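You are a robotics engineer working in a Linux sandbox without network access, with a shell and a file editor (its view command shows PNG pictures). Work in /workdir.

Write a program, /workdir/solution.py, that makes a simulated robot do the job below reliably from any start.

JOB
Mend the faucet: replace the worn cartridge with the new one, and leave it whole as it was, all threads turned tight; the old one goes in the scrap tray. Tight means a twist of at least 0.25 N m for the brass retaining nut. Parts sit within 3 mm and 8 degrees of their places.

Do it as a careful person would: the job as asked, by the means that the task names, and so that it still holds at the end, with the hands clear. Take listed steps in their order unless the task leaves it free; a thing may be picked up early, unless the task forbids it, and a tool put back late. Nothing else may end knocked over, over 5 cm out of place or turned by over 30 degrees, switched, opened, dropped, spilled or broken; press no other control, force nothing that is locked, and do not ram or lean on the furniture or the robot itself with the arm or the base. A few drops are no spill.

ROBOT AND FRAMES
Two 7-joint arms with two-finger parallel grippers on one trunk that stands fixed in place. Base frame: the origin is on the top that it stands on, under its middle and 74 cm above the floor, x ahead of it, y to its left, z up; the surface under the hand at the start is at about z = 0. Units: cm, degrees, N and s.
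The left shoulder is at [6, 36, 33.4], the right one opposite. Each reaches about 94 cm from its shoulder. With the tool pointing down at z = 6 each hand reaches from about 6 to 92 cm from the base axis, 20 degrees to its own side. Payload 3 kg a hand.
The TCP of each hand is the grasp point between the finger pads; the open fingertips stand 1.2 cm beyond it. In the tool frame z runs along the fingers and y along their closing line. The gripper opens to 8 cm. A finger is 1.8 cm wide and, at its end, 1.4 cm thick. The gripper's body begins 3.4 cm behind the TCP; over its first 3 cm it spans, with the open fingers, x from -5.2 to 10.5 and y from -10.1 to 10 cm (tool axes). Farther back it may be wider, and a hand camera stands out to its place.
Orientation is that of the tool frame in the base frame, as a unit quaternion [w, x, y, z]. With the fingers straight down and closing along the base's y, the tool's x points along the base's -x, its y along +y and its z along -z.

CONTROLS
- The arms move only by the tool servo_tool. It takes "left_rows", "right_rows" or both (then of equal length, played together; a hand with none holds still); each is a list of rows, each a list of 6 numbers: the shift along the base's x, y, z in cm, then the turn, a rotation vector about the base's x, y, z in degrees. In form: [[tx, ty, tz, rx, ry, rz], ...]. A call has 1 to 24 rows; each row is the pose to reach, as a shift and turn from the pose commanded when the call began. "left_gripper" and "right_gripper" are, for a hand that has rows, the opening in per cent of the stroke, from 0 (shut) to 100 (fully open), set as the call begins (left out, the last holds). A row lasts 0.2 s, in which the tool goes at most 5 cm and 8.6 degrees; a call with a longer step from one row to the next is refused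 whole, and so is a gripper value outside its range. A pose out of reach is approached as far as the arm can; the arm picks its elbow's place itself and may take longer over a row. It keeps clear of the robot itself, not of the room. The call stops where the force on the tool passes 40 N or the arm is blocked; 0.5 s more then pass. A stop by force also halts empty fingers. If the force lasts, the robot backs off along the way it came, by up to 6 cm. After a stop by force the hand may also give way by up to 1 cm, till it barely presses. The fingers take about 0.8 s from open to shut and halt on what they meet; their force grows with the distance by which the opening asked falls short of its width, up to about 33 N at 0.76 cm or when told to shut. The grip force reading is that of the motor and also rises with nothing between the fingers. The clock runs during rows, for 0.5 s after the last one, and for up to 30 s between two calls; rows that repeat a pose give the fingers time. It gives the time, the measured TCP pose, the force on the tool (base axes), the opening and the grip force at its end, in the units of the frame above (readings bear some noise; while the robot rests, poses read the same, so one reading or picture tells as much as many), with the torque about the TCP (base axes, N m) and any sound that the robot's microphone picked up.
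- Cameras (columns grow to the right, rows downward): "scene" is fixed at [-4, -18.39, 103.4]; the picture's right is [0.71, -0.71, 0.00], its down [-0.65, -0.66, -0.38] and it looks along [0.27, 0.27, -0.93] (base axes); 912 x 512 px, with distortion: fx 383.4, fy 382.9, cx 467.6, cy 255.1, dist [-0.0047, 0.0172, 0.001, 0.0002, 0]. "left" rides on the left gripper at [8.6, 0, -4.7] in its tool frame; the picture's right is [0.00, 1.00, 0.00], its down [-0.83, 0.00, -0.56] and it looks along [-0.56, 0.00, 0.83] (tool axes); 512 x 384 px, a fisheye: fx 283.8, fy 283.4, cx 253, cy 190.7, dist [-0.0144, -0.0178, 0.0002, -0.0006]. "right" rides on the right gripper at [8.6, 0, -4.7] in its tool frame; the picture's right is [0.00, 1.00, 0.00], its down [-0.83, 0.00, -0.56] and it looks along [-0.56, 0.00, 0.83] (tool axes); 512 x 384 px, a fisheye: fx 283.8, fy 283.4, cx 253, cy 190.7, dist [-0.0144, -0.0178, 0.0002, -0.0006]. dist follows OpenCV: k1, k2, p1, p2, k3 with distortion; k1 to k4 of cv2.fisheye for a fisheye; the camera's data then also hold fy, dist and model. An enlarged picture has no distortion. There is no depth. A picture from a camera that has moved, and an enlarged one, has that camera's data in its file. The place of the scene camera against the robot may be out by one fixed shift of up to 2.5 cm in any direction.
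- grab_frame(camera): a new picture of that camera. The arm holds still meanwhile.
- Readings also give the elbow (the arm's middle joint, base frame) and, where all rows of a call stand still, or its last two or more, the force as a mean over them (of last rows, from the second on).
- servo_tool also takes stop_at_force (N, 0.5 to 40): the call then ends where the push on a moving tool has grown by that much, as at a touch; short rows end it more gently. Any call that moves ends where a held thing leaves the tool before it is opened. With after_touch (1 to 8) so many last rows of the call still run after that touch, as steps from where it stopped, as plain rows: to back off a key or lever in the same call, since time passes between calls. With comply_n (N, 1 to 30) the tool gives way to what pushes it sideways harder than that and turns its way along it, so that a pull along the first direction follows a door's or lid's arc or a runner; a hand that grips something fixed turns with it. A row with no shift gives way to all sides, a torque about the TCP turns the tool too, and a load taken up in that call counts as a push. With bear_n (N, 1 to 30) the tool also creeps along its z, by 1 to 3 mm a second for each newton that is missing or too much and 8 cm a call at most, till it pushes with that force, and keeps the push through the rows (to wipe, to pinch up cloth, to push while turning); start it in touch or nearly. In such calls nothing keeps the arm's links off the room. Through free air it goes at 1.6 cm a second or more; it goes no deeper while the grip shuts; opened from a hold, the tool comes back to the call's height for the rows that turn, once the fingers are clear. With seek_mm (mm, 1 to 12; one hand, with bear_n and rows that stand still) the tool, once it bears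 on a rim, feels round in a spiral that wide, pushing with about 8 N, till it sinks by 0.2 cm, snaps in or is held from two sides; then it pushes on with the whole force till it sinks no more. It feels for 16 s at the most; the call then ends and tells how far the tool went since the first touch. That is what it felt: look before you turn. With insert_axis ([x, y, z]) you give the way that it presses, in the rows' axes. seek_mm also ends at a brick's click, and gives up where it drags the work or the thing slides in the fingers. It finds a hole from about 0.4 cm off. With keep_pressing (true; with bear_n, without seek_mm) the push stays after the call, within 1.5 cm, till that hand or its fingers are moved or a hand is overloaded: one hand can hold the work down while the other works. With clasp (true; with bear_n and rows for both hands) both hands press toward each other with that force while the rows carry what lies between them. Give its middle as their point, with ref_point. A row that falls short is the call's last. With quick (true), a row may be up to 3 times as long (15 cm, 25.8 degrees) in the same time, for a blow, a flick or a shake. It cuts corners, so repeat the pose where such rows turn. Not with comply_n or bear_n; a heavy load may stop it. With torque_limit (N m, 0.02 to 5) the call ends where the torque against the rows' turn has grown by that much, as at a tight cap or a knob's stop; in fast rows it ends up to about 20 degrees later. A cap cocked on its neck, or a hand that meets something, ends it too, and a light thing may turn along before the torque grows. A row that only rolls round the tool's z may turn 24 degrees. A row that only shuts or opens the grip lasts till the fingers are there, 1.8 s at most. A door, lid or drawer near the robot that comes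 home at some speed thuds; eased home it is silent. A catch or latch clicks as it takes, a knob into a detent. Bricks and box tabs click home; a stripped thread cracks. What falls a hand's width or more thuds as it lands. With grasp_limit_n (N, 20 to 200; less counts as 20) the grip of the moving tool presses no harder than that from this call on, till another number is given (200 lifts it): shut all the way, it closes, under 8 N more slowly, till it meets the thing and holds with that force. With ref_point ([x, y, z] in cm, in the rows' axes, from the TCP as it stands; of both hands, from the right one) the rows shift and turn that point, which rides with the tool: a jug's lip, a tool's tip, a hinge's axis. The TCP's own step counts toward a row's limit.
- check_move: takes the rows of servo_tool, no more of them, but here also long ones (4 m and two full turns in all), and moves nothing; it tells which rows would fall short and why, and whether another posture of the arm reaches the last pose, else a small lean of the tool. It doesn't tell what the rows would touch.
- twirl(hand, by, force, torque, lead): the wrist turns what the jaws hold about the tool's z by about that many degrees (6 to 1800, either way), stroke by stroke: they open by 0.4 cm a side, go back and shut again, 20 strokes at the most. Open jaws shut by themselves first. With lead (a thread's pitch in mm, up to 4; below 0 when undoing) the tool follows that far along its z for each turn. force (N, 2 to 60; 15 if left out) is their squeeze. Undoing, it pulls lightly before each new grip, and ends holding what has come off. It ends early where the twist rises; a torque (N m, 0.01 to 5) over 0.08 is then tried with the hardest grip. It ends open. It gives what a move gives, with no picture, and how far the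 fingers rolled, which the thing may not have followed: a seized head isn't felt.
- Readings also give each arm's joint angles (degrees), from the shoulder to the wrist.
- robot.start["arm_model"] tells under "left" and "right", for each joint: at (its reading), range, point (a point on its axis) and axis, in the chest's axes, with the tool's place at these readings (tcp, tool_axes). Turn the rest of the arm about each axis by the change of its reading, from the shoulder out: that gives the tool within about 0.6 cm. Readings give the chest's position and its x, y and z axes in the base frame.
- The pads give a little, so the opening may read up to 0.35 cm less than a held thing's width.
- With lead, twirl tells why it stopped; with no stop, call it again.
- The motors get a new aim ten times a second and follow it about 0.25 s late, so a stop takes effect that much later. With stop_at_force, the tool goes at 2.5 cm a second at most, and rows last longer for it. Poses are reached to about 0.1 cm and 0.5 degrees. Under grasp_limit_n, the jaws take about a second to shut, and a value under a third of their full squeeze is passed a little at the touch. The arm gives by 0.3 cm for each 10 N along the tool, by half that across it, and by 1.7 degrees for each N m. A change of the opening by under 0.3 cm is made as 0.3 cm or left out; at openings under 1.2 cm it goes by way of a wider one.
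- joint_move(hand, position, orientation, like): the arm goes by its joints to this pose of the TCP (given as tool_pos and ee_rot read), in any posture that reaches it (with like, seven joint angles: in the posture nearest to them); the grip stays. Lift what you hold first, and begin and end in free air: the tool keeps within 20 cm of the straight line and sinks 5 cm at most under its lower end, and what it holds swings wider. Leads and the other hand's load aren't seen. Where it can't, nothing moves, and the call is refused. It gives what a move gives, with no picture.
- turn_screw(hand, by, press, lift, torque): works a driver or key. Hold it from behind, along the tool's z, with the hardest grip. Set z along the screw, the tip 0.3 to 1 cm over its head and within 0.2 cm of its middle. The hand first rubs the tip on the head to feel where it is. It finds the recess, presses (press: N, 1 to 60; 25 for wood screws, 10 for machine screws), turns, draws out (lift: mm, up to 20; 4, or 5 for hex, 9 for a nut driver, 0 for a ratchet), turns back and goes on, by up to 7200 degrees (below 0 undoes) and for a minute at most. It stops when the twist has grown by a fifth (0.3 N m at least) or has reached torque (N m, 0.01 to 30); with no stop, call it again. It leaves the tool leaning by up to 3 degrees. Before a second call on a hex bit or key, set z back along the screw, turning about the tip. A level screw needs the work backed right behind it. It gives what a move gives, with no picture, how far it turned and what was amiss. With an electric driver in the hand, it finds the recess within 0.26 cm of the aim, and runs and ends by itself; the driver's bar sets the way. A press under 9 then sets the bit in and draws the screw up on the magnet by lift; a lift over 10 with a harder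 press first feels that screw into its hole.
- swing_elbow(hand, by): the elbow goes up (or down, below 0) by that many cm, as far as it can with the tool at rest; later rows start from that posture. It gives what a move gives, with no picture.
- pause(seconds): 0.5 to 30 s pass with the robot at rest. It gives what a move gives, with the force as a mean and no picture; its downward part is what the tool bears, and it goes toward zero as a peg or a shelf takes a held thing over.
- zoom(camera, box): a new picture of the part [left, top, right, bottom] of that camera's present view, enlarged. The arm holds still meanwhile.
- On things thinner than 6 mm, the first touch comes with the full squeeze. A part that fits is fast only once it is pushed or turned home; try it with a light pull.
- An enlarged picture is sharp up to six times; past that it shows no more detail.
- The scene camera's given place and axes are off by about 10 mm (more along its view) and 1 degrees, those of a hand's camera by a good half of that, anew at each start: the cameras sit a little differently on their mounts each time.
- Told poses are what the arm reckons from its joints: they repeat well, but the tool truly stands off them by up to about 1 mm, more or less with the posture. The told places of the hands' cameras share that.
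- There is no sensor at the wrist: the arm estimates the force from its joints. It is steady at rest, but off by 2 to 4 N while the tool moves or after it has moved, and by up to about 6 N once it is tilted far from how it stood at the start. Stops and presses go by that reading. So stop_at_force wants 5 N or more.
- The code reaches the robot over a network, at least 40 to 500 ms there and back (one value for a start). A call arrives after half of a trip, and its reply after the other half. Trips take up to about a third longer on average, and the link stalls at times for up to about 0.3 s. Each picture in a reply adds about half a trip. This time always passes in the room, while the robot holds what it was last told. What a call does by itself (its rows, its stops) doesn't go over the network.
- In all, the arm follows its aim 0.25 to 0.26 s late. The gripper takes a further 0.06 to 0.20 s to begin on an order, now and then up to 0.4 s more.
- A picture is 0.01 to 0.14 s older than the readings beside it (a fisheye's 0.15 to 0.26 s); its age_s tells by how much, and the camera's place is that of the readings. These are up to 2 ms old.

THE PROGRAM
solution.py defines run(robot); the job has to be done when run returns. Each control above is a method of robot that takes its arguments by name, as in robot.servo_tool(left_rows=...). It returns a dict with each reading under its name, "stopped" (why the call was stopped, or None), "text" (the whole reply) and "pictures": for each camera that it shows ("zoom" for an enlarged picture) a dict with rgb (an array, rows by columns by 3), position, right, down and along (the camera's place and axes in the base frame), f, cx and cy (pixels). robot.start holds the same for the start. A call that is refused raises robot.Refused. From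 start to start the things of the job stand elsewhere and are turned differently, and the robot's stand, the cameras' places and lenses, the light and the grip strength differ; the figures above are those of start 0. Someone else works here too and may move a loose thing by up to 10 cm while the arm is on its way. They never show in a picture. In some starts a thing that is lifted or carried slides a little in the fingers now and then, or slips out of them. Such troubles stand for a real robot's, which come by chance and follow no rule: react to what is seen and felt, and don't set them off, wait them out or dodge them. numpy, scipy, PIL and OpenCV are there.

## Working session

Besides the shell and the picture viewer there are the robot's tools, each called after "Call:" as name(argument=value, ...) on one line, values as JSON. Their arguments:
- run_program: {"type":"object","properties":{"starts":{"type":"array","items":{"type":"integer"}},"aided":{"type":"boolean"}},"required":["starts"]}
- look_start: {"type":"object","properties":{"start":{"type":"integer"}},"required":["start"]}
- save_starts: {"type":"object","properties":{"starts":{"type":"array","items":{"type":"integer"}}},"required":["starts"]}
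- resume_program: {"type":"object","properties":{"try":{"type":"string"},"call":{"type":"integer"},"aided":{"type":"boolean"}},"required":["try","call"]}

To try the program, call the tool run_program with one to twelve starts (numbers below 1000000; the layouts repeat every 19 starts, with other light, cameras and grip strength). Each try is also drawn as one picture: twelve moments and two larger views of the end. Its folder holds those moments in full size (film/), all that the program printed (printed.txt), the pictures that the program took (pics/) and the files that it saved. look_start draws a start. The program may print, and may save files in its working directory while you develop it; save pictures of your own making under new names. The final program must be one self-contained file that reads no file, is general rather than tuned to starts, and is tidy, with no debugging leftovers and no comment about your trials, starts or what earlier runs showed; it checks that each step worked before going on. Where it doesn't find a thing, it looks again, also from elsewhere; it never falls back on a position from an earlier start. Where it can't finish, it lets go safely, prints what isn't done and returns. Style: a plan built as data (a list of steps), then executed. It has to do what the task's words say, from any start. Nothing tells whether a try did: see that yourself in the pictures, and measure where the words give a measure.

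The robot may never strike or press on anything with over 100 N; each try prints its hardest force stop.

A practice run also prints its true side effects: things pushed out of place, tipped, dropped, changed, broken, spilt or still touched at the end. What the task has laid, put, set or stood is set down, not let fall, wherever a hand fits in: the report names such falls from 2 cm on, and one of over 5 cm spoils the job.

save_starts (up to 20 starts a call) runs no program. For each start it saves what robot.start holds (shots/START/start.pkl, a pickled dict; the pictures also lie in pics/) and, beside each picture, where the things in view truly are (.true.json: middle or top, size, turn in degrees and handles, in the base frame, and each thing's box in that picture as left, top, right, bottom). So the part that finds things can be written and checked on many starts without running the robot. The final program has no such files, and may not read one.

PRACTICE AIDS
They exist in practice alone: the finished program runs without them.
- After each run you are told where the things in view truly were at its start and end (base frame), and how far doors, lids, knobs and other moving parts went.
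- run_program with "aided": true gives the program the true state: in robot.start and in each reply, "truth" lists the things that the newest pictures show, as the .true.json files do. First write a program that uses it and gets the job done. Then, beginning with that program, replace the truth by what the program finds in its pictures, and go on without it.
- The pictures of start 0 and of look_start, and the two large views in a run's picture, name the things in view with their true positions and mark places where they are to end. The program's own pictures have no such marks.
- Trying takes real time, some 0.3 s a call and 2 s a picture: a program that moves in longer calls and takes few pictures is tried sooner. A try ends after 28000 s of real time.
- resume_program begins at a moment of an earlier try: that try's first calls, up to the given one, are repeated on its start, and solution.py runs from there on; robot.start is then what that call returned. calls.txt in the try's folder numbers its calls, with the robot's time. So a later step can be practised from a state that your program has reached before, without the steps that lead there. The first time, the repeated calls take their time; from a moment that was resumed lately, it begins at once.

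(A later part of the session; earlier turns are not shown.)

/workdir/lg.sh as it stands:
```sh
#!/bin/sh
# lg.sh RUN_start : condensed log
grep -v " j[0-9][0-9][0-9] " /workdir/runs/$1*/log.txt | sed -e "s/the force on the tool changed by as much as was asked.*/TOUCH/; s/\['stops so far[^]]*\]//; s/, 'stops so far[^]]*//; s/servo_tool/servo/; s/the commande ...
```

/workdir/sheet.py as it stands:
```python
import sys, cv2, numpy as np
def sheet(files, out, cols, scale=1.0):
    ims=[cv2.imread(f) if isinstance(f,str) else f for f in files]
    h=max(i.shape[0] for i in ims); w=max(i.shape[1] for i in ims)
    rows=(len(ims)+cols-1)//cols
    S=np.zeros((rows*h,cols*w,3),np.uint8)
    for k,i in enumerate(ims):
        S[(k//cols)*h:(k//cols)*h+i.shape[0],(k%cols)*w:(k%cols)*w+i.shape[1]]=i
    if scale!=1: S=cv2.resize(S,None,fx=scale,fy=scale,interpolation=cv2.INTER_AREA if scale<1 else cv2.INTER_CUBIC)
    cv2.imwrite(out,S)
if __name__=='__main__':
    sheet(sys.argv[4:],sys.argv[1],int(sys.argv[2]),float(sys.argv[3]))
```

Call:
run_program(starts=[77,88,91,75,78,80,82,84,86,87,89,92], aided=false)

```text
start 77: the program ran to its end; ended at 991 s after 484 calls; force stops 0; side effects: none; picture: runs/044_start77/film.png
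truly, at the start (base frame, cm): cartridge middle [18.3, -14.8, 3.4], turned -58.0 degrees; faucet lever middle [14.2, 0.0, 14.8], turned -90.0 degrees; trim dome middle [17.5, 0.0, 11.9], turned -90.0 degrees; scrap tray top [17.5, 20.0, 0.4], turned -90.0 degrees; leaflet middle [44.9, 1.7, 13.3], turned -100.0 degrees
truly, at the end (base frame, cm): cartridge middle [17.3, 0.0, 11.9], turned -94.0 degrees; faucet lever middle [14.2, 0.2, 14.8], turned -94.0 degrees; trim dome middle [17.5, 0.0, 11.9], turned -88.0 degrees; worn cartridge middle [17.5, 20.1, 3.8], turned -137.0 degrees; scrap tray top [17.5, 20.0, 0.4], turned -90.0 degrees
The faucet is mended.

start 88: the program ran to its end; ended at 877 s after 494 calls; force stops 1, the hardest at 40 N; side effects: none; picture: runs/044_start88/film.png
truly, at the start (base frame, cm): cartridge middle [12.7, -12.0, 3.4], turned 134.0 degrees; faucet lever middle [19.2, -10.0, 14.8], turned -90.0 degrees; trim dome middle [22.5, -10.0, 11.9], turned -90.0 degrees; scrap tray top [22.5, 10.0, 0.4], turned -90.0 degrees; leaflet middle [55.4, 9.6, 13.3], turned -97.0 degrees
truly, at the end (base frame, cm): cartridge middle [22.2, -10.0, 11.9], turned -91.0 degrees; faucet lever middle [19.1, -9.9, 14.8], turned -91.0 degrees; trim dome middle [22.5, -10.0, 11.9], turned -90.0 degrees; worn cartridge middle [22.4, 10.1, 3.8], turned -92.0 degrees; scrap tray top [22.5, 10.0, 0.4], turned -90.0 degrees
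tighten the nut: the nut didn't come tight: the force on the tool passed its limit at 40 N (the readings are from after the stop); the commanded pose is now the measured one
put on the lever: the lever isn't where it was
The faucet is mended.

start 91: the program ran to its end; ended at 906 s after 454 calls; force stops 0; side effects: none; picture: runs/044_start91/film.png
truly, at the start (base frame, cm): cartridge middle [25.5, -7.3, 3.4], turned -149.0 degrees; faucet lever middle [19.2, 10.0, 14.8], turned -90.0 degrees; trim dome middle [22.5, 10.0, 11.9], turned -90.0 degrees; scrap tray top [22.5, 30.0, 0.4], turned -90.0 degrees; leaflet middle [50.4, 21.8, 13.3], turned -82.0 degrees
truly, at the end (base frame, cm): cartridge middle [22.3, 10.0, 11.9], turned -90.0 degrees; faucet lever middle [19.2, 10.0, 14.8], turned -90.0 degrees; trim dome middle [22.5, 10.0, 11.8], turned -94.0 degrees; worn cartridge middle [24.2, 30.3, 3.8], turned 133.0 degrees; scrap tray top [22.5, 30.0, 0.4], turned -90.0 degrees
The faucet is mended.

start 75: the program ran to its end; ended at 857 s after 445 calls; force stops 0; side effects: none; picture: runs/044_start75/film.png
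truly, at the start (base frame, cm): cartridge middle [11.7, -11.9, 3.4], turned -106.0 degrees; faucet lever middle [19.2, 5.0, 14.8], turned -90.0 degrees; trim dome middle [22.5, 5.0, 11.9], turned -90.0 degrees; scrap tray top [22.5, 25.0, 0.4], turned -90.0 degrees; leaflet middle [51.1, 7.2, 13.3], turned -103.0 degrees
truly, at the end (base frame, cm): cartridge middle [22.3, 5.0, 11.9], turned -91.0 degrees; faucet lever middle [19.2, 5.1, 14.8], turned -91.0 degrees; trim dome middle [22.5, 5.0, 11.9], turned -91.0 degrees; worn cartridge middle [24.1, 25.2, 3.8], turned 179.0 degrees; scrap tray top [22.5, 25.0, 0.4], turned -90.0 degrees
The faucet is mended.

start 78: the program ran to its end; ended at 934 s after 444 calls; force stops 0; side effects: none; picture: runs/044_start78/film.png
truly, at the start (base frame, cm): cartridge middle [11.5, -4.5, 3.4], turned -166.0 degrees; faucet lever middle [19.2, -5.0, 14.8], turned -90.0 degrees; trim dome middle [22.5, -5.0, 11.9], turned -90.0 degrees; scrap tray top [22.5, 15.0, 0.4], turned -90.0 degrees; leaflet middle [49.7, -0.4, 13.3], turned -93.0 degrees
truly, at the end (base frame, cm): cartridge middle [22.3, -5.0, 11.9], turned -92.0 degrees; faucet lever middle [19.2, -4.9, 14.8], turned -92.0 degrees; trim dome middle [22.5, -5.0, 11.9], turned -89.0 degrees; worn cartridge middle [22.3, 15.2, 3.8], turned -92.0 degrees; scrap tray top [22.5, 15.0, 0.4], turned -90.0 degrees
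The faucet is mended.

start 80: the program ran to its end; ended at 918 s after 471 calls; force stops 0; side effects: none; picture: runs/044_start80/film.png
truly, at the start (base frame, cm): cartridge middle [20.6, -17.9, 3.4], turned 155.0 degrees; faucet lever middle [19.2, 0.0, 14.8], turned -90.0 degrees; trim dome middle [22.5, 0.0, 11.9], turned -90.0 degrees; scrap tray top [22.5, 20.0, 0.4], turned -90.0 degrees; leaflet middle [55.1, 16.7, 13.3], turned -106.0 degrees
truly, at the end (base frame, cm): cartridge middle [22.2, 0.0, 11.9], turned -90.0 degrees; faucet lever middle [19.1, 0.1, 14.8], turned -90.0 degrees; trim dome middle [22.5, 0.0, 11.9], turned -96.0 degrees; worn cartridge middle [22.4, 20.3, 3.8], turned -90.0 degrees; scrap tray top [22.5, 20.0, 0.4], turned -90.0 degrees
snap on the dome: the dome slipped
The faucet is mended.

start 82: the program ran to its end; ended at 701 s after 327 calls; force stops 0; side effects: faucet ring is still touched; picture: runs/044_start82/film.png
truly, at the start (base frame, cm): cartridge middle [12.6, -16.7, 3.4], turned 4.0 degrees; faucet lever middle [19.2, 10.0, 14.8], turned -90.0 degrees; trim dome middle [22.5, 10.0, 11.9], turned -90.0 degrees; scrap tray top [22.5, 30.0, 0.4], turned -90.0 degrees; leaflet middle [46.7, 14.4, 13.3], turned -105.0 degrees; scrap tray middle [22.5, 30.0, 1.5], turned -90.0 degrees
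truly, at the end (base frame, cm): cartridge middle [22.4, 10.1, 11.9], turned -89.0 degrees; pressure ring middle [22.5, 10.0, 17.3], turned -94.0 degrees; faucet lever middle [34.2, -22.3, 1.1], turned -92.0 degrees; brass retaining nut middle [40.1, -32.4, 1.3], turned 87.0 degrees; trim dome middle [47.4, -25.0, 1.6], turned -88.0 degrees; worn cartridge middle [24.2, 30.3, 3.8], turned 134.0 degrees; scrap tray top [22.5, 30.0, 0.4], turned -90.0 degrees; leaflet middle [46.7, 14.4, 13.3], turned -105.0 degrees; scrap tray middle [22.5, 30.0, 1.5], turned -90.0 degrees
put on the ring: the ring doesn't go home
put on the ring: there is no place for the ring
put on the ring: there is no place for the ring
put on the ring: there is no place for the ring
put on the ring: there is no place for the ring
put on the ring: there is no place for the ring
put on the ring: there is no place for the ring
put on the ring: there is no place for the ring
take the hands away: there is no place for the ring
take the hands away: there is no place for the ring
take the hands away: there is no place for the ring
take the hands away: there is no place for the ring
take the hands away: there is no place for the ring
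take the hands away: there is no place for the ring
take the hands away: there is no place for the ring
take the hands away: there is no place for the ring
Not done: put on the ring; put on the nut; tighten the nut; snap on the dome; put on the lever; take the hands away

start 84: the program ran to its end; ended at 894 s after 446 calls; force stops 0; side effects: none; picture: runs/044_start84/film.png
truly, at the start (base frame, cm): cartridge middle [13.1, -18.1, 3.4], turned -60.0 degrees; faucet lever middle [19.2, 10.0, 14.8], turned -90.0 degrees; trim dome middle [22.5, 10.0, 11.9], turned -90.0 degrees; scrap tray top [22.5, 30.0, 0.4], turned -90.0 degrees; leaflet middle [48.6, 28.9, 13.3], turned -77.0 degrees; scrap tray middle [22.5, 30.0, 1.5], turned -90.0 degrees
truly, at the end (base frame, cm): cartridge middle [22.3, 10.1, 11.9], turned -91.0 degrees; faucet lever middle [19.2, 10.1, 14.8], turned -91.0 degrees; trim dome middle [22.5, 10.0, 11.9], turned -90.0 degrees; worn cartridge middle [24.2, 30.3, 3.8], turned 135.0 degrees; scrap tray top [22.5, 30.0, 0.4], turned -90.0 degrees
The faucet is mended.

start 86: the program ran to its end; ended at 876 s after 454 calls; force stops 0; side effects: none; picture: runs/044_start86/film.png
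truly, at the start (base frame, cm): cartridge middle [24.8, -20.9, 3.4], turned 142.0 degrees; faucet lever middle [19.2, 0.0, 14.8], turned -90.0 degrees; trim dome middle [22.5, 0.0, 11.9], turned -90.0 degrees; scrap tray top [22.5, 20.0, 0.4], turned -90.0 degrees; leaflet middle [46.6, -3.0, 13.3], turned -85.0 degrees; scrap tray middle [22.5, 20.0, 1.5], turned -90.0 degrees
truly, at the end (base frame, cm): cartridge middle [22.4, 0.0, 11.9], turned -90.0 degrees; faucet lever middle [19.2, -0.1, 14.8], turned -90.0 degrees; trim dome middle [22.5, 0.0, 11.9], turned -94.0 degrees; worn cartridge middle [22.4, 20.2, 3.8], turned -91.0 degrees; scrap tray top [22.5, 20.0, 0.4], turned -90.0 degrees
The faucet is mended.

start 87: the program ran to its end; ended at 903 s after 452 calls; force stops 0; side effects: none; picture: runs/044_start87/film.png
truly, at the start (base frame, cm): cartridge middle [12.1, -3.1, 3.4], turned 128.0 degrees; faucet lever middle [19.2, 0.0, 14.8], turned -90.0 degrees; trim dome middle [22.5, 0.0, 11.9], turned -90.0 degrees; scrap tray top [22.5, 20.0, 0.4], turned -90.0 degrees; leaflet middle [54.1, 21.7, 13.3], turned -96.0 degrees; scrap tray middle [22.5, 20.0, 1.5], turned -90.0 degrees
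truly, at the end (base frame, cm): cartridge middle [22.3, 0.1, 11.9], turned -91.0 degrees; faucet lever middle [19.2, 0.1, 14.8], turned -91.0 degrees; trim dome middle [22.5, 0.0, 11.9], turned -93.0 degrees; worn cartridge middle [22.4, 20.2, 3.8], turned -91.0 degrees; scrap tray top [22.5, 20.0, 0.4], turned -90.0 degrees
The faucet is mended.

start 89: the program ran to its end; ended at 907 s after 487 calls; force stops 0; side effects: none; picture: runs/044_start89/film.png
truly, at the start (base frame, cm): cartridge middle [11.4, -11.3, 3.4], turned -44.0 degrees; faucet lever middle [14.2, 5.0, 14.8], turned -90.0 degrees; trim dome middle [17.5, 5.0, 11.9], turned -90.0 degrees; scrap tray top [17.5, 25.0, 0.4], turned -90.0 degrees; leaflet middle [46.4, 12.3, 13.3], turned -106.0 degrees
truly, at the end (base frame, cm): cartridge middle [17.3, 5.1, 11.9], turned -89.0 degrees; faucet lever middle [14.2, 5.0, 14.8], turned -89.0 degrees; trim dome middle [17.5, 5.0, 11.9], turned -91.0 degrees; worn cartridge middle [17.5, 23.7, 3.8], turned -91.0 degrees; scrap tray top [17.5, 25.0, 0.4], turned -90.0 degrees
snap on the dome: the dome isn't where it was
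The faucet is mended.

start 92: the program ran to its end; ended at 560 s after 273 calls; force stops 0; side effects: faucet cartridge is still touched; picture: runs/044_start92/film.png
truly, at the start (base frame, cm): cartridge middle [12.2, -23.4, 3.4], turned 98.0 degrees; faucet lever middle [14.2, 5.0, 14.8], turned -90.0 degrees; trim dome middle [17.5, 5.0, 11.9], turned -90.0 degrees; scrap tray top [17.5, 25.0, 0.4], turned -90.0 degrees; leaflet middle [50.9, 15.9, 13.3], turned -90.0 degrees
truly, at the end (base frame, cm): cartridge middle [12.3, -23.4, 7.4], turned 98.0 degrees; pressure ring middle [47.6, -30.0, 0.5], turned -109.0 degrees; faucet lever middle [36.8, -19.9, 1.1], turned -92.0 degrees; brass retaining nut middle [50.1, -20.0, 1.3], turned -121.0 degrees; trim dome middle [37.5, -29.9, 1.6], turned -90.0 degrees; worn cartridge middle [17.5, 24.8, 3.8], turned -91.0 degrees; scrap tray top [17.5, 25.0, 0.4], turned -90.0 degrees
put in the new cartridge: there is no way on with the new cartridge
put in the new cartridge: there is no place for the new cartridge
put in the new cartridge: there is no place for the new cartridge
put in the new cartridge: there is no place for the new cartridge
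put in the new cartridge: there is no place for the new cartridge
put in the new cartridge: there is no place for the new cartridge
put in the new cartridge: there is no place for the new cartridge
put in the new cartridge: there is no place for the new cartridge
take the hands away: there is no place for the new cartridge
take the hands away: there is no place for the new cartridge
take the hands away: there is no place for the new cartridge
take the hands away: there is no place for the new cartridge
take the hands away: there is no place for the new cartridge
take the hands away: there is no place for the new cartridge
take the hands away: there is no place for the new cartridge
take the hands away: there is no place for the new cartridge
Not done: put in the new cartridge; put on the ring; put on the nut; tighten the nut; snap on the dome; put on the lever; take the hands away
```

```bash
cd /workdir; sed -n '/STEP 11/,$p' runs/044_start82/log.txt | cut -c1-220 | head -70; tail -25 runs/044_start82/trace.txt | cut -c1-230
```

```text
[293 1248s] STEP 11 put on the ring
[297 1256s]  plan ring (4 calls): right w3.6 pick [ 50.08 -34.96   1.43] y14 l0 -> [22.47 10.02 12.52] y14 l0
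[302 1265s]   j069 ring: [ 50.05 -34.93   0.02] y-1.3 l0.0 sup 0.90 
[305 1272s]    servo_tool right p=[50.01, -34.83, 1.43] F=[0.4, -0.7, 3.7] Tz=-0.03 w=3.58   
[313 1297s]   j070 ring: [22.47  9.95 17.12] y-1.1 l0.2 sup 0.84 
[313 1297s]   j071 ring: [22.47  9.95 17.12] y-1.1 l0.0 sup 0.84 
[313 1297s]   j072 ring: [22.47  9.95 17.12] y-1.2 l0.0 sup 0.83 
[313 1297s]   j073 ring: [22.82 10.03 16.47] y-1.1 l8.9 sup 0.50 
[313 1297s]   j074 ring: [22.44  9.94 17.13] y-1.1 l0.2 sup 0.81 
[313 1297s]   j075 new cartridge: [22.5  10.08  8.32] y0.9 l0.0 sup 0.78 
[316 1306s]   j076 ring: [22.41 10.11 16.79] y-1.1 l0.7 sup 0.84 
[316 1306s]   j077 ring: [22.41 10.11 16.79] y-1.2 l1.0 sup 0.84 
[316 1306s]   j078 ring: [22.42 10.11 16.78] y-1.2 l1.0 sup 0.85 
[316 1306s]   j079 ring: [22.7  10.2  16.27] y-1.3 l6.9 sup 0.51 
[316 1306s]   j080 ring: [22.39 10.1  16.8 ] y-1.1 l0.0 sup 0.81 
[316 1306s]   j081 new cartridge: [22.46 10.08  8.32] y0.9 l0.0 sup 0.82 
[319 1316s]   j082 ring: [22.5  10.06 14.11] y-1.1 l0.0 sup 0.89 
[319 1316s]   j083 ring: [22.5  10.06 14.11] y-1.1 l0.0 sup 0.89 
[319 1316s]   j084 ring: [22.68 10.13 13.76] y-1.2 l4.7 sup 0.66 
[319 1316s]   j085 ring: [22.5  10.06 14.11] y-1.0 l0.0 sup 0.89 
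[319 1316s]   j086 ring: [22.48 10.06 14.12] y-1.1 l0.6 sup 0.86 
[319 1317s]   j087 new cartridge: [22.51 10.08  8.32] y0.8 l0.0 sup 0.75 
[321 1326s]    servo_tool right p=[22.6, 10.17, 13.6] F=[-0.4, 0.3, 0.9] Tz=-0.08 w=3.54 stopped in row 16 (right hand): the force on the tool changed by as much as was asked; the commanded pose now   
[323 1332s]   j088 ring: [22.51 10.15 12.17] y-1.1 l4.3 sup 0.31 
[323 1332s]   j089 ring: [22.29 10.06 12.33] y-1.0 l18.1 sup 0.89 
[323 1332s]   j090 ring: [22.29 10.06 12.33] y-1.1 l18.1 sup 0.89 
[323 1332s]   j091 ring: None sup 0.00 
[324 1346s]    servo_tool right p=[22.63, 10.14, 12.82] F=[0.1, -0.1, 3.0] Tz=-0.11 w=3.53 stopped in row 8 (right hand): it sank and bears again, or is held from two sides; the commanded pose is now t  ['the right tool 
[326 1352s]   j092 ring: [22.36 10.01 11.55] y-1.3 l14.0 sup 0.85 
[326 1352s]   j093 ring: [22.37 10.01 11.55] y-1.2 l14.0 sup 0.85 
[326 1352s]   j094 ring: [22.42 10.   10.62] y-0.5 l5.8 sup 0.49 
[326 1353s]   j095 ring: [22.59 10.05 10.79] y-3.1 l30.1 sup 0.48 
[326 1353s]   j096 ring: [22.36  9.99 11.48] y-1.3 l16.2 sup 0.77 
[326 1353s] !! put on the ring: the ring doesn't go home
[327 1359s] !! put on the ring: there is no place for the ring
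[327 1360s] !! put on the ring: there is no place for the ring
[327 1361s] !! put on the ring: there is no place for the ring
[327 1363s] !! put on the ring: there is no place for the ring
[327 1364s] !! put on the ring: there is no place for the ring
[327 1365s] !! put on the ring: there is no place for the ring
[327 1366s] !! put on the ring: there is no place for the ring
[327 1366s] STEP 16 take the hands away
[327 1367s] !! take the hands away: there is no place for the ring
[327 1368s] !! take the hands away: there is no place for the ring
[327 1369s] !! take the hands away: there is no place for the ring
[327 1370s] !! take the hands away: there is no place for the ring
[327 1371s] !! take the hands away: there is no place for the ring
[327 1372s] !! take the hands away: there is no place for the ring
[327 1372s] !! take the hands away: there is no place for the ring
[327 1373s] !! take the hands away: there is no place for the ring
[327 1373s] !! Not done: put on the ring; put on the nut; tighten the nut; snap on the dome; put on the lever; take the hands away
[327 1373s] end
278 t616 joint left [22.47 10.09 18.84] y-91 l22 w0.94 J[62.9, -16.7, -0.3, 158.2, -12.1, 58.4, -20.3] E[5.5, 37.11, 65.99] F[-0.4, -2.9, -0.7] T[0.19, -0.11, 0.18]
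281 t620 servo left [22.45 10.02 18.79] y-90 l23 w0.94 J[62.8, -15.5, 0.1, 157.1, -12.1, 59.9, -18.7] E[5.7, 36.51, 66.11] F[-1.1, -1.7, -0.9] T[0.18, -0.21, -0.08]
284 t624 servo left [22.46 10.01 18.25] y-89 l23 w0.94 J[62.6, -14.7, 0.0, 157.3, -11.7, 58.9, -18.2] E[6.01, 36.09, 66.11] F[-0.9, -2.1, -0.9] T[0.44, 0.02, 0.21]
287 t628 servo left [22.44 10.07 17.72] y-89 l23 w0.94 J[62.5, -14.0, 0.0, 157.6, -11.8, 57.9, -18.0] E[6.2, 35.7, 66.1] F[-1.1, -2.5, -0.3] T[0.35, -0.18, 0.02]
288 t634 servo left [22.45  9.99 15.05] y-89 l23 w0.94 J[62.0, -9.6, 0.3, 158.3, -12.7, 52.8, -16.9] E[7.29, 33.5, 65.91] F[-0.5, -1.3, -1.1] T[0.11, -0.19, 0.0]
289 t635 servo left [22.44  9.98 14.92] y-89 l23 w0.94 J[62.0, -9.3, 0.3, 158.3, -12.7, 52.6, -16.9] E[7.4, 33.31, 65.91] F[-0.2, -1.4, -1.4] T[0.27, -0.25, -0.03]
290 t636 servo left [22.44  9.98 14.91] y-89 l23 w2.53 J[62.0, -9.3, 0.3, 158.3, -12.7, 52.6, -16.9] E[7.4, 33.31, 65.91] F[-0.2, -1.4, -1.7] T[0.29, -0.24, -0.03]
291 t638 servo left [22.42 10.17 18.84] y-89 l23 w2.53 J[62.0, -15.9, 0.6, 157.4, -11.4, 59.9, -18.7] E[5.6, 36.59, 66.1] F[1.2, -1.4, -1.0] T[0.16, 0.11, 0.1]
295 t645 joint left [45.01 47.98 54.97] y-45 l0 w2.53 J[-15.9, -25.3, -0.9, 112.4, -0.2, 92.7, -61.9] E[0.2, 34.48, 65.5] F[0.4, 0.3, 1.2] T[0.07, 0.0, -0.01]
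298 t648 servo right [ 45.   -37.96  55.01] y45 l0 w5.23 J[-2.4, -28.0, -0.4, 114.6, -0.1, 93.5, -47.7] E[-1.59, -35.69, 65.21] F[-0.8, 0.0, 2.1] T[0.09, -0.13, -0.07]
300 t651 joint right [ 50.1  -35.     5.46] y14 l0 w5.23 J[0.8, 17.4, 0.4, 147.5, -0.6, 15.2, -12.1] E[23.31, -35.69, 61.11] F[2.2, -2.2, 3.7] T[0.44, 0.1, 0.02]
303 t654 servo right [ 50.05 -34.85   5.43] y14 l0 w5.23 J[1.0, 17.4, 0.4, 147.5, -0.6, 15.2, -11.9] E[23.31, -35.6, 61.09] F[1.8, -2.5, 4.0] T[0.35, 0.07, -0.07]
304 t657 servo right [ 50.   -34.82   1.42] y14 l0 w5.23 J[1.1, 24.8, 0.3, 145.6, -0.8, 9.7, -11.7] E[26.8, -35.6, 58.59] F[0.2, -0.8, 3.6] T[0.2, -0.06, -0.04]
305 t658 servo right [ 50.01 -34.83   1.43] y14 l0 w3.58 J[1.1, 24.8, 0.3, 145.6, -0.8, 9.7, -11.7] E[26.7, -35.59, 58.61] F[0.4, -0.7, 3.7] T[0.17, -0.05, -0.03]
306 t660 servo right [ 50.08 -34.86   2.18] y14 l0 w3.58 J[1.0, 23.4, 0.3, 146.0, -0.8, 10.7, -11.8] E[26.1, -35.62, 59.09] F[-0.5, -0.6, 0.4] T[0.16, -0.18, 0.0]
307 t662 servo right [ 50.05 -34.87   5.37] y14 l0 w3.58 J[0.9, 17.5, 0.5, 147.5, -0.7, 15.1, -11.9] E[23.39, -35.69, 61.1] F[0.8, -1.0, -0.3] T[0.28, -0.06, -0.13]
309 t666 joint right [ 50.01 -34.96  32.39] y14 l0 w3.58 J[0.6, -17.8, 0.7, 139.1, 0.2, 58.8, -12.7] E[4.2, -35.9, 65.99] F[0.6, 0.5, 1.5] T[0.09, 0.01, -0.15]
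310 t669 joint right [22.42 10.07 32.45] y14 l0 w3.64 J[70.3, -9.4, 0.0, 130.6, 0.1, 58.9, 56.4] E[6.98, -33.22, 65.9] F[2.2, -0.8, 1.1] T[0.29, 0.15, 0.02]
311 t670 joint right [22.43 10.05 18.49] y14 l0 w3.64 J[68.7, 3.2, 1.6, 139.0, 0.0, 37.7, 56.4] E[9.41, -26.58, 64.49] F[-0.8, 0.3, 1.5] T[0.05, -0.2, -0.01]
314 t674 servo right [22.49 10.15 18.18] y14 l0 w3.64 J[68.7, 3.9, 1.6, 138.8, 0.0, 37.4, 56.4] E[9.49, -26.3, 64.39] F[-0.8, 1.1, 2.6] T[-0.1, -0.03, -0.04]
317 t679 servo right [22.56 10.12 15.46] y14 l0 w3.64 J[68.4, 7.3, 1.8, 139.3, -0.2, 33.4, 56.5] E[10.19, -24.6, 63.7] F[-0.1, -1.3, 1.6] T[0.26, -0.12, -0.06]
320 t683 servo right [22.6  10.2  14.94] y14 l0 w3.64 J[68.4, 8.1, 1.8, 139.3, -0.2, 32.6, 56.5] E[10.38, -24.21, 63.5] F[-0.3, -1.4, 3.4] T[0.14, -0.16, -0.12]
321 t687 servo right [22.6  10.17 13.6 ] y14 l0 w3.54 J[68.2, 9.9, 1.9, 139.4, -0.4, 30.7, 56.6] E[10.81, -23.32, 63.09] F[-0.4, 0.3, 0.9] T[0.11, -0.14, -0.08]
324 t696 servo right [22.63 10.14 12.82] y14 l2 w3.53 J[69.1, 10.8, 1.1, 140.0, -3.8, 28.4, 59.7] E[10.8, -22.8, 62.9] F[0.1, -0.1, 3.0] T[0.03, 0.03, -0.11]
327 t701 servo right [22.48 10.1  18.46] y14 l2 w3.5 J[68.6, 3.1, 2.0, 139.5, -2.8, 36.6, 58.9] E[9.39, -26.59, 64.51] F[-0.5, -0.3, -1.0] T[0.25, -0.18, -0.16]
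```

```bash
cd /workdir && sed -n '/STEP 10/,$p' runs/044_start92/log.txt | cut -c1-260 | head -50; tail -14 runs/044_start92/trace.txt | cut -c1-230
```

```text
[256 1031s] STEP 10 put in the new cartridge
[259 1046s]     check: left hand would fall short: row 8 (row 8: the arm would meet the robot's body; short by 1.9 cm and 0.0 degrees; no clear posture reaches the last pose from here; it does 
[259 1052s]  plan new cartridge (3 calls): None
[260 1088s]     check: left hand would fall short: row 7 (row 7: the arm would meet the robot's body; short by 1.0 cm and 0.0 degrees; no clear posture reaches the last pose from here; it does 
[262 1122s]  plan new cartridge (3 calls): left w2.3 pick [ 12.08 -23.5    4.32] y-98 l42 -> [ 30.   -37.52   4.57] y-98 l40
[268 1142s]   j052 new cartridge: [ 12.05 -23.91  -0.25] y-171.9 l2.0 sup 0.53 
[271 1148s]    servo_tool left p=[11.98, -23.87, 4.3] F=[0.8, -1.9, 0.6] Tz=0.09 w=2.28   
[273 1162s] !! put in the new cartridge: there is no way on with the new cartridge
[273 1282s] !! put in the new cartridge: there is no place for the new cartridge
[273 1382s] !! put in the new cartridge: there is no place for the new cartridge
[273 1486s] !! put in the new cartridge: there is no place for the new cartridge
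[273 1589s] !! put in the new cartridge: there is no place for the new cartridge
[273 1700s] !! put in the new cartridge: there is no place for the new cartridge
[273 1802s] !! put in the new cartridge: there is no place for the new cartridge
[273 1901s] !! put in the new cartridge: there is no place for the new cartridge
[273 1901s] STEP 16 take the hands away
[273 2001s] !! take the hands away: there is no place for the new cartridge
[273 2100s] !! take the hands away: there is no place for the new cartridge
[273 2198s] !! take the hands away: there is no place for the new cartridge
[273 2292s] !! take the hands away: there is no place for the new cartridge
[273 2378s] !! take the hands away: there is no place for the new cartridge
[273 2476s] !! take the hands away: there is no place for the new cartridge
[273 2577s] !! take the hands away: there is no place for the new cartridge
[273 2672s] !! take the hands away: there is no place for the new cartridge
[273 2672s] !! Not done: put in the new cartridge; put on the ring; put on the nut; tighten the nut; snap on the dome; put on the lever; take the hands away
[273 2672s] end
247 t486 servo right [17.75 24.85  4.41] y119 l3 w2.28 J[79.0, 38.3, 0.3, 108.7, -3.8, 35.1, -36.2] E[10.91, -10.41, 53.09] F[-1.7, 1.3, 1.4] T[-0.26, -0.19, 0.03]
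248 t487 servo right [17.72 24.74  4.39] y119 l3 w3.89 J[79.0, 38.2, 0.3, 109.0, -3.8, 34.9, -36.2] E[10.9, -10.51, 53.2] F[-2.1, 2.1, 0.4] T[-0.42, -0.22, 0.01]
249 t489 servo right [18.82 22.39  7.11] y119 l3 w3.89 J[77.4, 32.2, 0.5, 114.5, -3.9, 35.5, -37.6] E[11.1, -12.7, 55.7] F[-0.6, 2.3, -0.7] T[-0.28, 0.19, -0.07]
253 t494 joint right [21.53  4.93 28.03] y90 l0 w3.89 J[67.6, -15.1, 1.7, 143.5, 0.4, 51.6, -21.2] E[5.71, -36.19, 66.1] F[-1.6, 2.6, 1.0] T[-0.2, 0.05, -0.17]
254 t495 joint right [17.57 15.95 35.21] y90 l0 w3.89 J[69.9, -3.4, 7.5, 119.5, 0.3, 64.0, -12.9] E[7.1, -29.69, 65.41] F[-2.1, 1.0, 0.6] T[-0.24, -0.24, -0.11]
258 t502 joint right [ 44.98 -38.02  55.03] y45 l0 w3.89 J[-2.3, -28.1, -0.5, 114.6, -0.2, 93.5, -47.7] E[-1.6, -35.78, 65.18] F[-1.4, 1.2, -1.5] T[-0.03, 0.0, -0.05]
263 t541 servo left [44.99 43.02 54.95] y-45 l0 w3.91 J[-10.8, -27.1, 0.5, 113.9, 0.1, 93.3, -55.6] E[-0.9, 34.6, 65.31] F[0.5, -1.2, 0.4] T[0.05, 0.11, 0.1]
265 t546 joint left [21.47  5.   28.  ] y-90 l0 w3.91 J[62.2, -32.7, 1.3, 158.5, 0.9, 54.3, -27.0] E[1.09, 44.91, 64.38] F[0.7, -1.5, 1.8] T[0.01, 0.2, 0.07]
266 t550 joint left [ 12.1  -23.45   8.33] y-98 l42 w3.91 J[89.5, 30.2, -2.4, 117.3, 140.2, 11.8, -148.1] E[6.6, 13.01, 56.61] F[1.3, -1.2, 0.4] T[0.22, 0.15, -0.1]
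269 t553 servo left [ 11.96 -23.82   8.25] y-97 l42 w3.91 J[90.2, 30.8, -2.9, 116.3, 141.4, 11.2, -148.1] E[6.39, 12.79, 56.29] F[0.9, -1.5, 0.2] T[0.24, 0.16, -0.05]
270 t555 servo left [ 11.97 -23.87   4.29] y-97 l42 w3.91 J[92.5, 36.1, -5.9, 114.5, 145.5, 15.0, -151.2] E[5.81, 10.7, 54.09] F[0.7, -1.9, 0.3] T[0.18, 0.18, 0.09]
271 t556 servo left [ 11.98 -23.87   4.3 ] y-97 l42 w2.28 J[92.5, 36.1, -5.9, 114.5, 145.5, 15.0, -151.3] E[5.7, 10.72, 54.09] F[0.8, -1.9, 0.6] T[0.17, 0.17, 0.09]
272 t558 servo left [ 11.94 -23.85   5.09] y-97 l42 w2.28 J[92.3, 35.0, -5.6, 114.9, 144.8, 14.3, -150.6] E[5.82, 11.09, 54.6] F[1.6, -2.5, -0.5] T[0.15, 0.27, -0.16]
273 t560 servo left [ 12.03 -23.87   8.3 ] y-97 l42 w2.28 J[91.0, 30.8, -3.8, 116.4, 140.8, 11.5, -147.2] E[6.1, 12.68, 56.29] F[1.4, -1.0, -0.1] T[0.09, 0.19, -0.18]
```

```bash
cd /workdir && for r in 040_start73 034_start35 037_start35; do ls -d runs/$r 2>/dev/null && ./lg.sh $r 330 | grep -A6 "STEP 10"; done; grep -n "check:" runs/044_start92/log.txt | cut -c1-400; python3 show.py 044_start82 3 0.7 1 88-90 2>&1 | tail -1; cat show.py
```

```text
runs/040_start73
[320 971s] STEP 10 put in the new cartridge
[323 987s]     check: left hand would fall short: row 8 (row 8: the arm would meet the robot's body; short by 3.2 cm and 0.0 degrees; no clear posture reaches the last pose from here; it does 
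[323 992s]  plan new cartridge (3 calls): None
[324 1011s]     check: left hand would fall short: row 7 (row 7: the arm would meet the robot's body; short by 2.9 cm and 0.0 degrees; no clear posture reaches the last pose from here; it does 
[326 1029s]  plan new cartridge (3 calls): left w2.3 pick [ 11.87 -23.38   4.3 ] y-111 l40 -> [ 35.  -40.    4.3] y-66 l40
[335 1049s]    servo left p=[11.88, -23.37, 4.34] F=[3.0, 2.0, 1.6] Tz=-0.13 w=2.27   
[344 1081s]    servo left p=[34.98, -39.69, 4.34] F=[2.8, 1.8, 0.1] Tz=-0.25 w=2.27 stopped in row 13 (left hand): TOUCH
runs/034_start35
[351 1265s] STEP 10 put in the new cartridge
[354 1279s]     check: left hand would fall short: row 7, 8, 9 (row 7: the arm would meet the robot's body; short by 0.6 cm and 2.0 degrees; no clear posture reaches the last pose from here)
[355 1284s]     check: left hand would fall short: row 5, 6, 7 (row 5: the arm would meet the other arm; short by 7.0 cm and 3.0 degrees; no clear posture reaches the last pose from here; it do
[356 1290s]     check: left hand would fall short: row 7, 8, 9 (row 7: the arm would meet the robot's body; short by 0.4 cm and 0.0 degrees; no clear posture reaches the last pose from here; it
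[357 1296s]     check: left hand would fall short: row 5, 6, 7 (row 5: the arm would meet the other arm; short by 3.1 cm and 1.0 degrees; no clear posture reaches the last pose from here; it do
[358 1303s]     check: left hand would fall short: row 7 (row 7: the arm would meet the robot's body; short by 2.2 cm and 0.0 degrees; no clear posture reaches the last pose from here; it does 
[359 1309s]     check: left hand would fall short: row 7, 8 (row 7: the arm would meet the robot's body; short by 2.7 cm and 7.0 degrees; no clear posture reaches the last pose from here)
84:[259 1046s]     check: left hand would fall short: row 8 (row 8: the arm would meet the robot's body; short by 1.9 cm and 0.0 degrees; no clear posture reaches the last pose from here; it does 
86:[260 1088s]     check: left hand would fall short: row 7 (row 7: the arm would meet the robot's body; short by 1.0 cm and 0.0 degrees; no clear posture reaches the last pose from here; it does 
import sys,glob,cv2
from sheet import sheet
# show.py run cols scale n1 n2 a-b ... : sheet of the judge overlays
d=glob.glob(f'/workdir/runs/{sys.argv[1]}*')[0]; ims=[]
for a in sys.argv[4:]:
    lo,hi=(a.split('-')+[a])[:2]
    for n in range(int(lo),int(hi)+1):
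        im=cv2.imread(f'{d}/j{n:03d}.jpg')
        if im is not None: ims+=[im[:,i:i+512] for i in range(0,im.shape[1],512)]
sheet(ims,'/workdir/v/a.png',int(sys.argv[2]),float(sys.argv[3]))
```

```bash
cd /workdir && python3 show.py 044_start82 3 0.9 82 89 92 && cp v/a.png v/b.png && python3 show.py 044_start92 2 0.9 52
```

```text
(no output)
```

View /workdir/v/b.png

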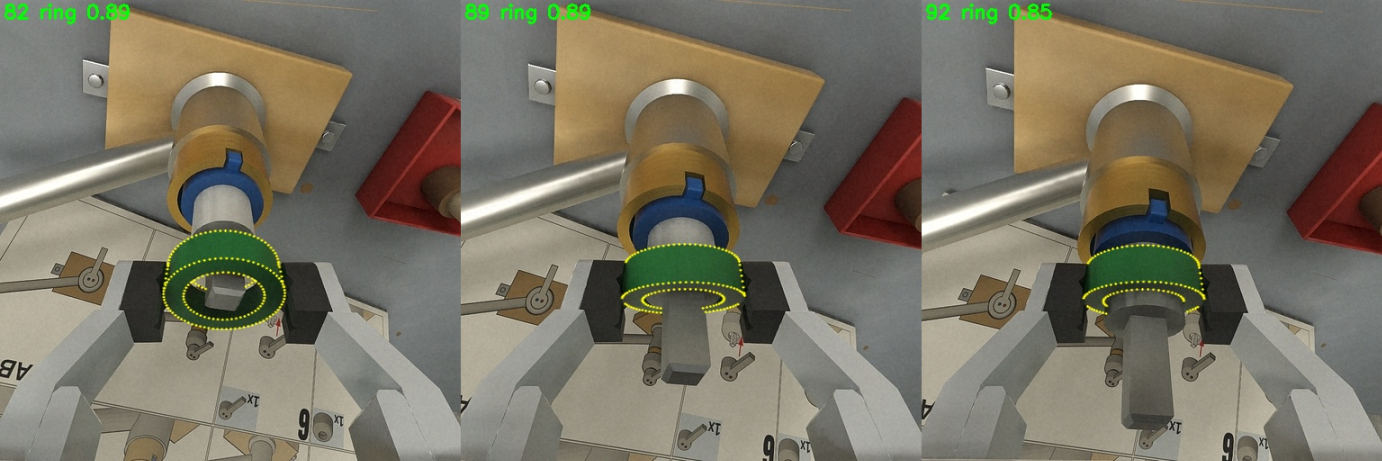

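View /workdir/v/a.png

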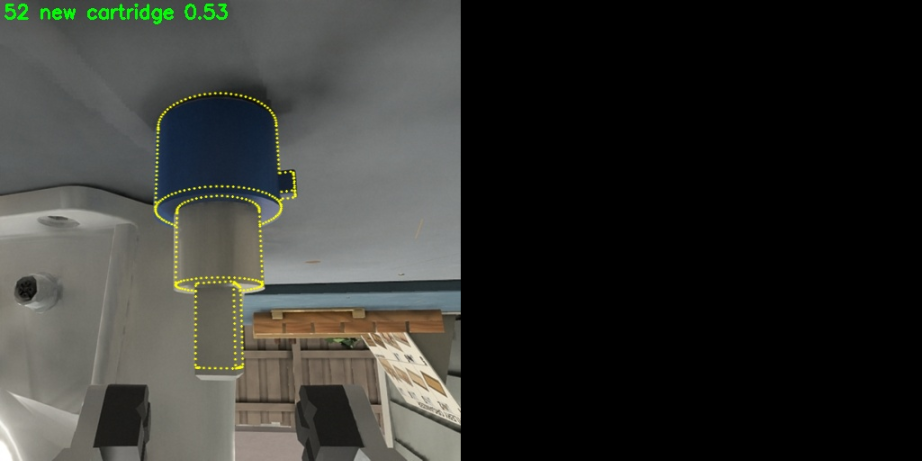

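```bash
cd /workdir && sed -n '/STEP 4/,/STEP 5/p' runs/044_start92/log.txt | cut -c1-200; python3 show.py 044_start92 3 0.9 9-11; cat src/c_vision.py
```

```text
[104 408s] STEP 4 find the new cartridge
[104 411s]   j008 new cartridge: [ 11.91 -23.5    0.06] y28.8 l4.9 sup 0.74 
[110 426s]   j009 new cartridge: [ 12.09 -23.63  -0.25] y97.2 l2.0 sup 0.94 
[110 428s]   j010 new cartridge: [ 11.82 -21.77   1.5 ] y6.5 l89.9 sup 0.45 
[110 429s]   j011 new cartridge: [ 11.91 -22.02   1.2 ] y4.4 l89.2 sup 0.43 
[110 429s]   j012 new cartridge: [ 12.07 -23.31  -0.  ] y97.8 l0.0 sup 0.72 
[110 429s] STEP 5 take off the lever


# ---------------------------------------------------------------- pictures

def camera_of(picture):
    return Pose(picture["position"], np.c_[picture["right"], picture["down"], picture["along"]])


class View:
    """A picture with its camera; mount is the camera's true pose in the frame of its told one."""

    def __init__(self, picture, mount=None, grey=(0, 0), fingers=()):
        self.picture, self.told = picture, camera_of(picture)
        self.pose = self.told * (mount or Pose())
        self.rgb = np.asarray(picture["rgb"])
        self.size = vec(self.rgb.shape[1], self.rgb.shape[0])
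        self.f = vec(picture["f"], picture.get("fy", picture["f"]))
        self.centre = vec(picture["cx"], picture["cy"])
        self.fisheye = picture.get("model") == "fisheye"
        self.dist = picture.get("dist")
        self.grey, self.fingers = vec(*grey), list(fingers)
        self.tones, self.grains, self.veil = {}, {}, None

    def bend(self, angle):
        return angle * np.polyval([*self.dist[::-1], 1], angle * angle)

    def project(self, points):
        c = self.pose.local(points)
        if self.fisheye:
            off = np.maximum(np.hypot(c[..., 0], c[..., 1]), 1e-9)
            scale = self.bend(np.minimum(np.arctan2(off, c[..., 2]), 1.5)) / off
        else:
            scale = 1 / np.maximum(c[..., 2], 1e-3)
        return c[..., :2] * scale[..., None] * self.f + self.centre

    def cast(self, pixels, z):
        """The points at height z that the pixels show."""
        d = (np.asarray(pixels, float) - self.centre) / self.f
        if self.fisheye:
            off = np.maximum(np.linalg.norm(d, axis=-1, keepdims=True), 1e-9)
            angles = np.linspace(0, 1.4, 141)
            d = d * np.tan(np.interp(off, self.bend(angles), angles)) / off
        rays = np.concatenate([d, np.ones_like(d[..., :1])], axis=-1) @ self.pose.R.T
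        return self.pose.p + rays * (z - self.pose.p[2]) / np.minimum(rays[..., 2:], -0.05)

    def frames(self, pixels, margin=4):
        off = abs(pixels - (self.size - 1) / 2)
        inside = (off[..., 0] < self.size[0] / 2 - margin) & (off[..., 1] < self.size[1] / 2 - margin)
        return inside & (np.hypot(off[..., 0], off[..., 1]) < 280) if self.fisheye else inside

    def shows(self, pixels):
        """Which of the pixels lie in the picture and not under its veil."""
        if self.veil is None:
            return self.frames(pixels)
        columns, rows = np.moveaxis(np.clip(pixels, 0, self.size - 1).astype(int), -1, 0)
        return self.frames(pixels) & (self.veil[rows, columns] == 0)

    def veiled(self, solids):
        """The same view with a veil over the edges of these solids, lest they be taken for those of something else."""
        view = copy(self)
        view.veil = np.zeros(self.rgb.shape[:2], np.uint8)
        for solid in solids:
            points = outline(solid, self, 0.2, solids)[0]
            for point in points[self.frames(self.project(points))]:
                cv2.circle(view.veil, self.project(point).astype(int).tolist(), 1 + int(0.2 * self.scale(point)), 1, -1)
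        return view

    def scale(self, point):
        """Pixels per cm at that point."""
        c = self.pose.local(point)
        return self.f[0] / max(np.linalg.norm(c) if self.fisheye else c[2], 1.0)

    def tone(self, blur):
        """The smoothed picture on a logarithmic scale, on which shade leaves the contrasts as they are."""
        if blur not in self.tones:
            self.tones[blur] = np.log(cv2.GaussianBlur(self.rgb.astype(np.float32), (0, 0), blur) + 25)
        return self.tones[blur]

    def chroma(self):
        tone = self.tone(1.0)
        return tone[..., ::2] - tone[..., 1:2] - self.grey

    def tinted(self, colour):
        """Where the picture has that colour."""
        chroma = self.chroma()
        share = chroma @ unit(vec(*colour))
        return (share > 0.4 * np.hypot(*colour)) & (share > 0.87 * np.linalg.norm(chroma, axis=-1))

    def grain(self, blur):
        """The edges at that coarseness: strength up to 1, with their direction as the doubled angle."""
        if blur not in self.grains:
            down, across = np.gradient(self.tone(blur) * blur, axis=(0, 1))
            doubled = np.stack([(across ** 2 - down ** 2).sum(axis=-1), 2 * (across * down).sum(axis=-1)], axis=-1)
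            self.grains[blur] = doubled / (np.linalg.norm(doubled, axis=-1, keepdims=True) + 0.035 ** 2)
        return self.grains[blur]


def sample(image, pixels):
    """The image's values at the pixels, which come as rows by columns by 2."""
    return cv2.remap(image, pixels.astype(np.float32), None, cv2.INTER_LINEAR, borderMode=cv2.BORDER_REPLICATE)


def outline(solid, view, pitch, others=()):
    """The edges of the solid that the view's camera sees: points and directions in the base frame."""
    shape, pose = solid
    points, along = joined(piece.edges(pose.local(view.pose.p), pitch) for piece in shape.pieces)
    seen = in_sight(pose(points), view.pose.p, [solid, *others])
    return pose(points[seen]), along[seen] @ pose.R.T


def edge_normals(view, points, along):
    pixels = view.project(points)
    tangent = unit(view.project(points + 0.02 * along) - pixels)
    return pixels, np.stack([-tangent[..., 1], tangent[..., 0]], axis=-1)


def find_edges(view, pixels, normals, reach):
    """How far along its normal the picture's edge lies from each pixel, and how clear it is, up to 1."""
    offsets = np.arange(-np.ceil(reach) - 2, np.ceil(reach) + 3)
    tangents = normals[:, ::-1] * [1, -1]
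    line = pixels[:, None] + offsets[:, None] * normals[:, None]
    lines = [sample(view.tone(1.0), line + side * tangents[:, None]) for side in (-3, -1.5, 0, 1.5, 3)]
    profile = sum(lines) / len(lines)
    slope = np.linalg.norm(profile[:, 2:] - profile[:, :-2], axis=-1) / 2
    aslant = np.linalg.norm(lines[3] - lines[1], axis=-1)[:, 2:-2] / 3
    left, mid, right = slope[:, :-2], slope[:, 1:-1], slope[:, 2:]
    clear = np.where((mid >= left) & (mid > right), np.maximum(mid - aslant, 0), 0)
    merit = np.minimum(clear, 0.04 + 0.2 * clear) * np.exp(-0.5 * (offsets[2:-2] / reach) ** 2)
    best = np.argmax(merit, axis=1)[:, None]
    left, mid, right, clear = (np.take_along_axis(a, best, 1)[:, 0] for a in (left, mid, right, clear))
    nudge = np.clip(0.5 * (left - right) / np.minimum(left - 2 * mid + right, -1e-9), -0.5, 0.5)
    return offsets[2:-2][best[:, 0]] + nudge, np.clip((clear - 0.005) / 0.02, 0, 1)


def rate(views, solid, shifts, step, others=()):
    """How well the edges in the views agree with those of the solid, at each of the shifts."""
    total, counted, due = np.zeros(len(shifts)), np.zeros(len(shifts)), 0
    for view in views:
        points, along = outline(solid, view, 2.5 * step, others)
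        if len(points):
            normals = edge_normals(view, points, along)[1]
            doubled = np.c_[normals[:, 0] ** 2 - normals[:, 1] ** 2, 2 * normals[:, 0] * normals[:, 1]]
            pixels = view.project(points + shifts[:, None])
            blur = max(1.0, np.round(0.4 * step * view.scale(points[0])))
            shown = view.shows(pixels)
            total += (np.einsum("spk,pk->sp", sample(view.grain(blur), pixels), doubled) * shown).sum(axis=1)
            counted += shown.sum(axis=1)
            due = max(due, 0.8 * len(points))
    return total / np.maximum(counted, max(due, 1))


def search(views, shape, bundles, step, others=(), keep=4):
    """The likeliest poses of the shape; each bundle is a pose with the shifts from it that are to be tried."""
    found = []
    for pose, shifts in bundles:
        ratings = rate(views, Solid(shape, pose), shifts, step, others)
        found.append((ratings.max(), pose.moved(shifts[ratings.argmax()])))
    return [pose for _, pose in sorted(found, key=lambda item: -item[0])[:keep]]


Match = namedtuple("Match", "pose support")


def fit(views, solid, doubt, others=(), reach=0.3, axes=None):
    """Lay the solid's edges onto those in the views; support is the share of them that the views bear out.

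    Doubt is how far its pose may be off: in cm along and in degrees about each of the axes.
    """
    shape, guess = solid
    axes = np.eye(3) if axes is None else axes
    pivot = guess((shape.low + shape.high) / 2 * [0, 0, 1])
    pitch = np.linalg.norm(shape.high - shape.low) / 50

    def motion(change):
        rotation = turn(*(axes @ change[3:]))
        return Pose(pivot + axes @ change[:3] - rotation @ pivot, rotation)

    change, support = np.zeros(6), 0.0
    nudges = [motion(row) for row in np.eye(6) * 0.01]
    for window in reach * np.array([1, 0.7, 0.5, 0.35, 0.25, 0.18, 0.15]):
        slopes, misses, weights, backing = [], [], [], []
        for view in views:
            points, along = outline(Solid(shape, motion(change) * guess), view, pitch, [*others, *view.fingers])
            shown = view.shows(view.project(points))
            if shown.any():
                points, scale = points[shown], view.scale(pivot)
                pixels, normals = edge_normals(view, points, along[shown])
                width = max(2.5, window * scale)
                miss, clear = find_edges(view, pixels, normals, width)
                slopes.append(np.stack([((view.project(nudge(points)) - pixels) * normals).sum(axis=1)
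                                        for nudge in nudges], axis=1) / (0.01 * scale))
                misses.append(miss / scale)
                weights.append(clear / (1 + (2.5 * miss / width) ** 2) / np.hypot(0.04, 2 / scale) ** 2)
                backing.append(clear * (abs(miss) < max(1.5, 0.2 * reach * scale)))
        if sum(map(len, misses)) < 12:
            return Match(guess, 0.0)
        slopes, misses, weights, backing = map(np.concatenate, (slopes, misses, weights, backing))
        prior = np.diag(1 / np.square(doubt))
        change += np.linalg.solve(slopes.T * weights @ slopes + prior, slopes.T @ (weights * misses) - prior @ change)
        support = backing.sum() / (len(backing) + 5)
    return Match(motion(change) * guess, support)


def exposure(view, solid, others):
    """The share of the solid's outline that the view shows among the others."""
    points = outline(solid, view, 0.3)[0]
    return np.mean(view.shows(view.project(points)) & in_sight(points, view.pose.p, [*others, *view.fingers]))


def colour_share(views, solid, colour, others=()):
    """The share of the solid's first piece that has that colour, as far as the views show it."""
    hits = []
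    for view in views:
        points = solid.pose(solid.shape.pieces[0].skin(np.ptp(solid.shape.skin[:, 1]) / 20))
        pixels = view.project(points[in_sight(points, view.pose.p, [solid, *others, *view.fingers])])
        columns, rows = np.round(pixels[view.shows(pixels)]).astype(int).T
        hits.extend(view.tinted(colour)[rows, columns])
    return np.mean(hits) if hits else 0.0
```

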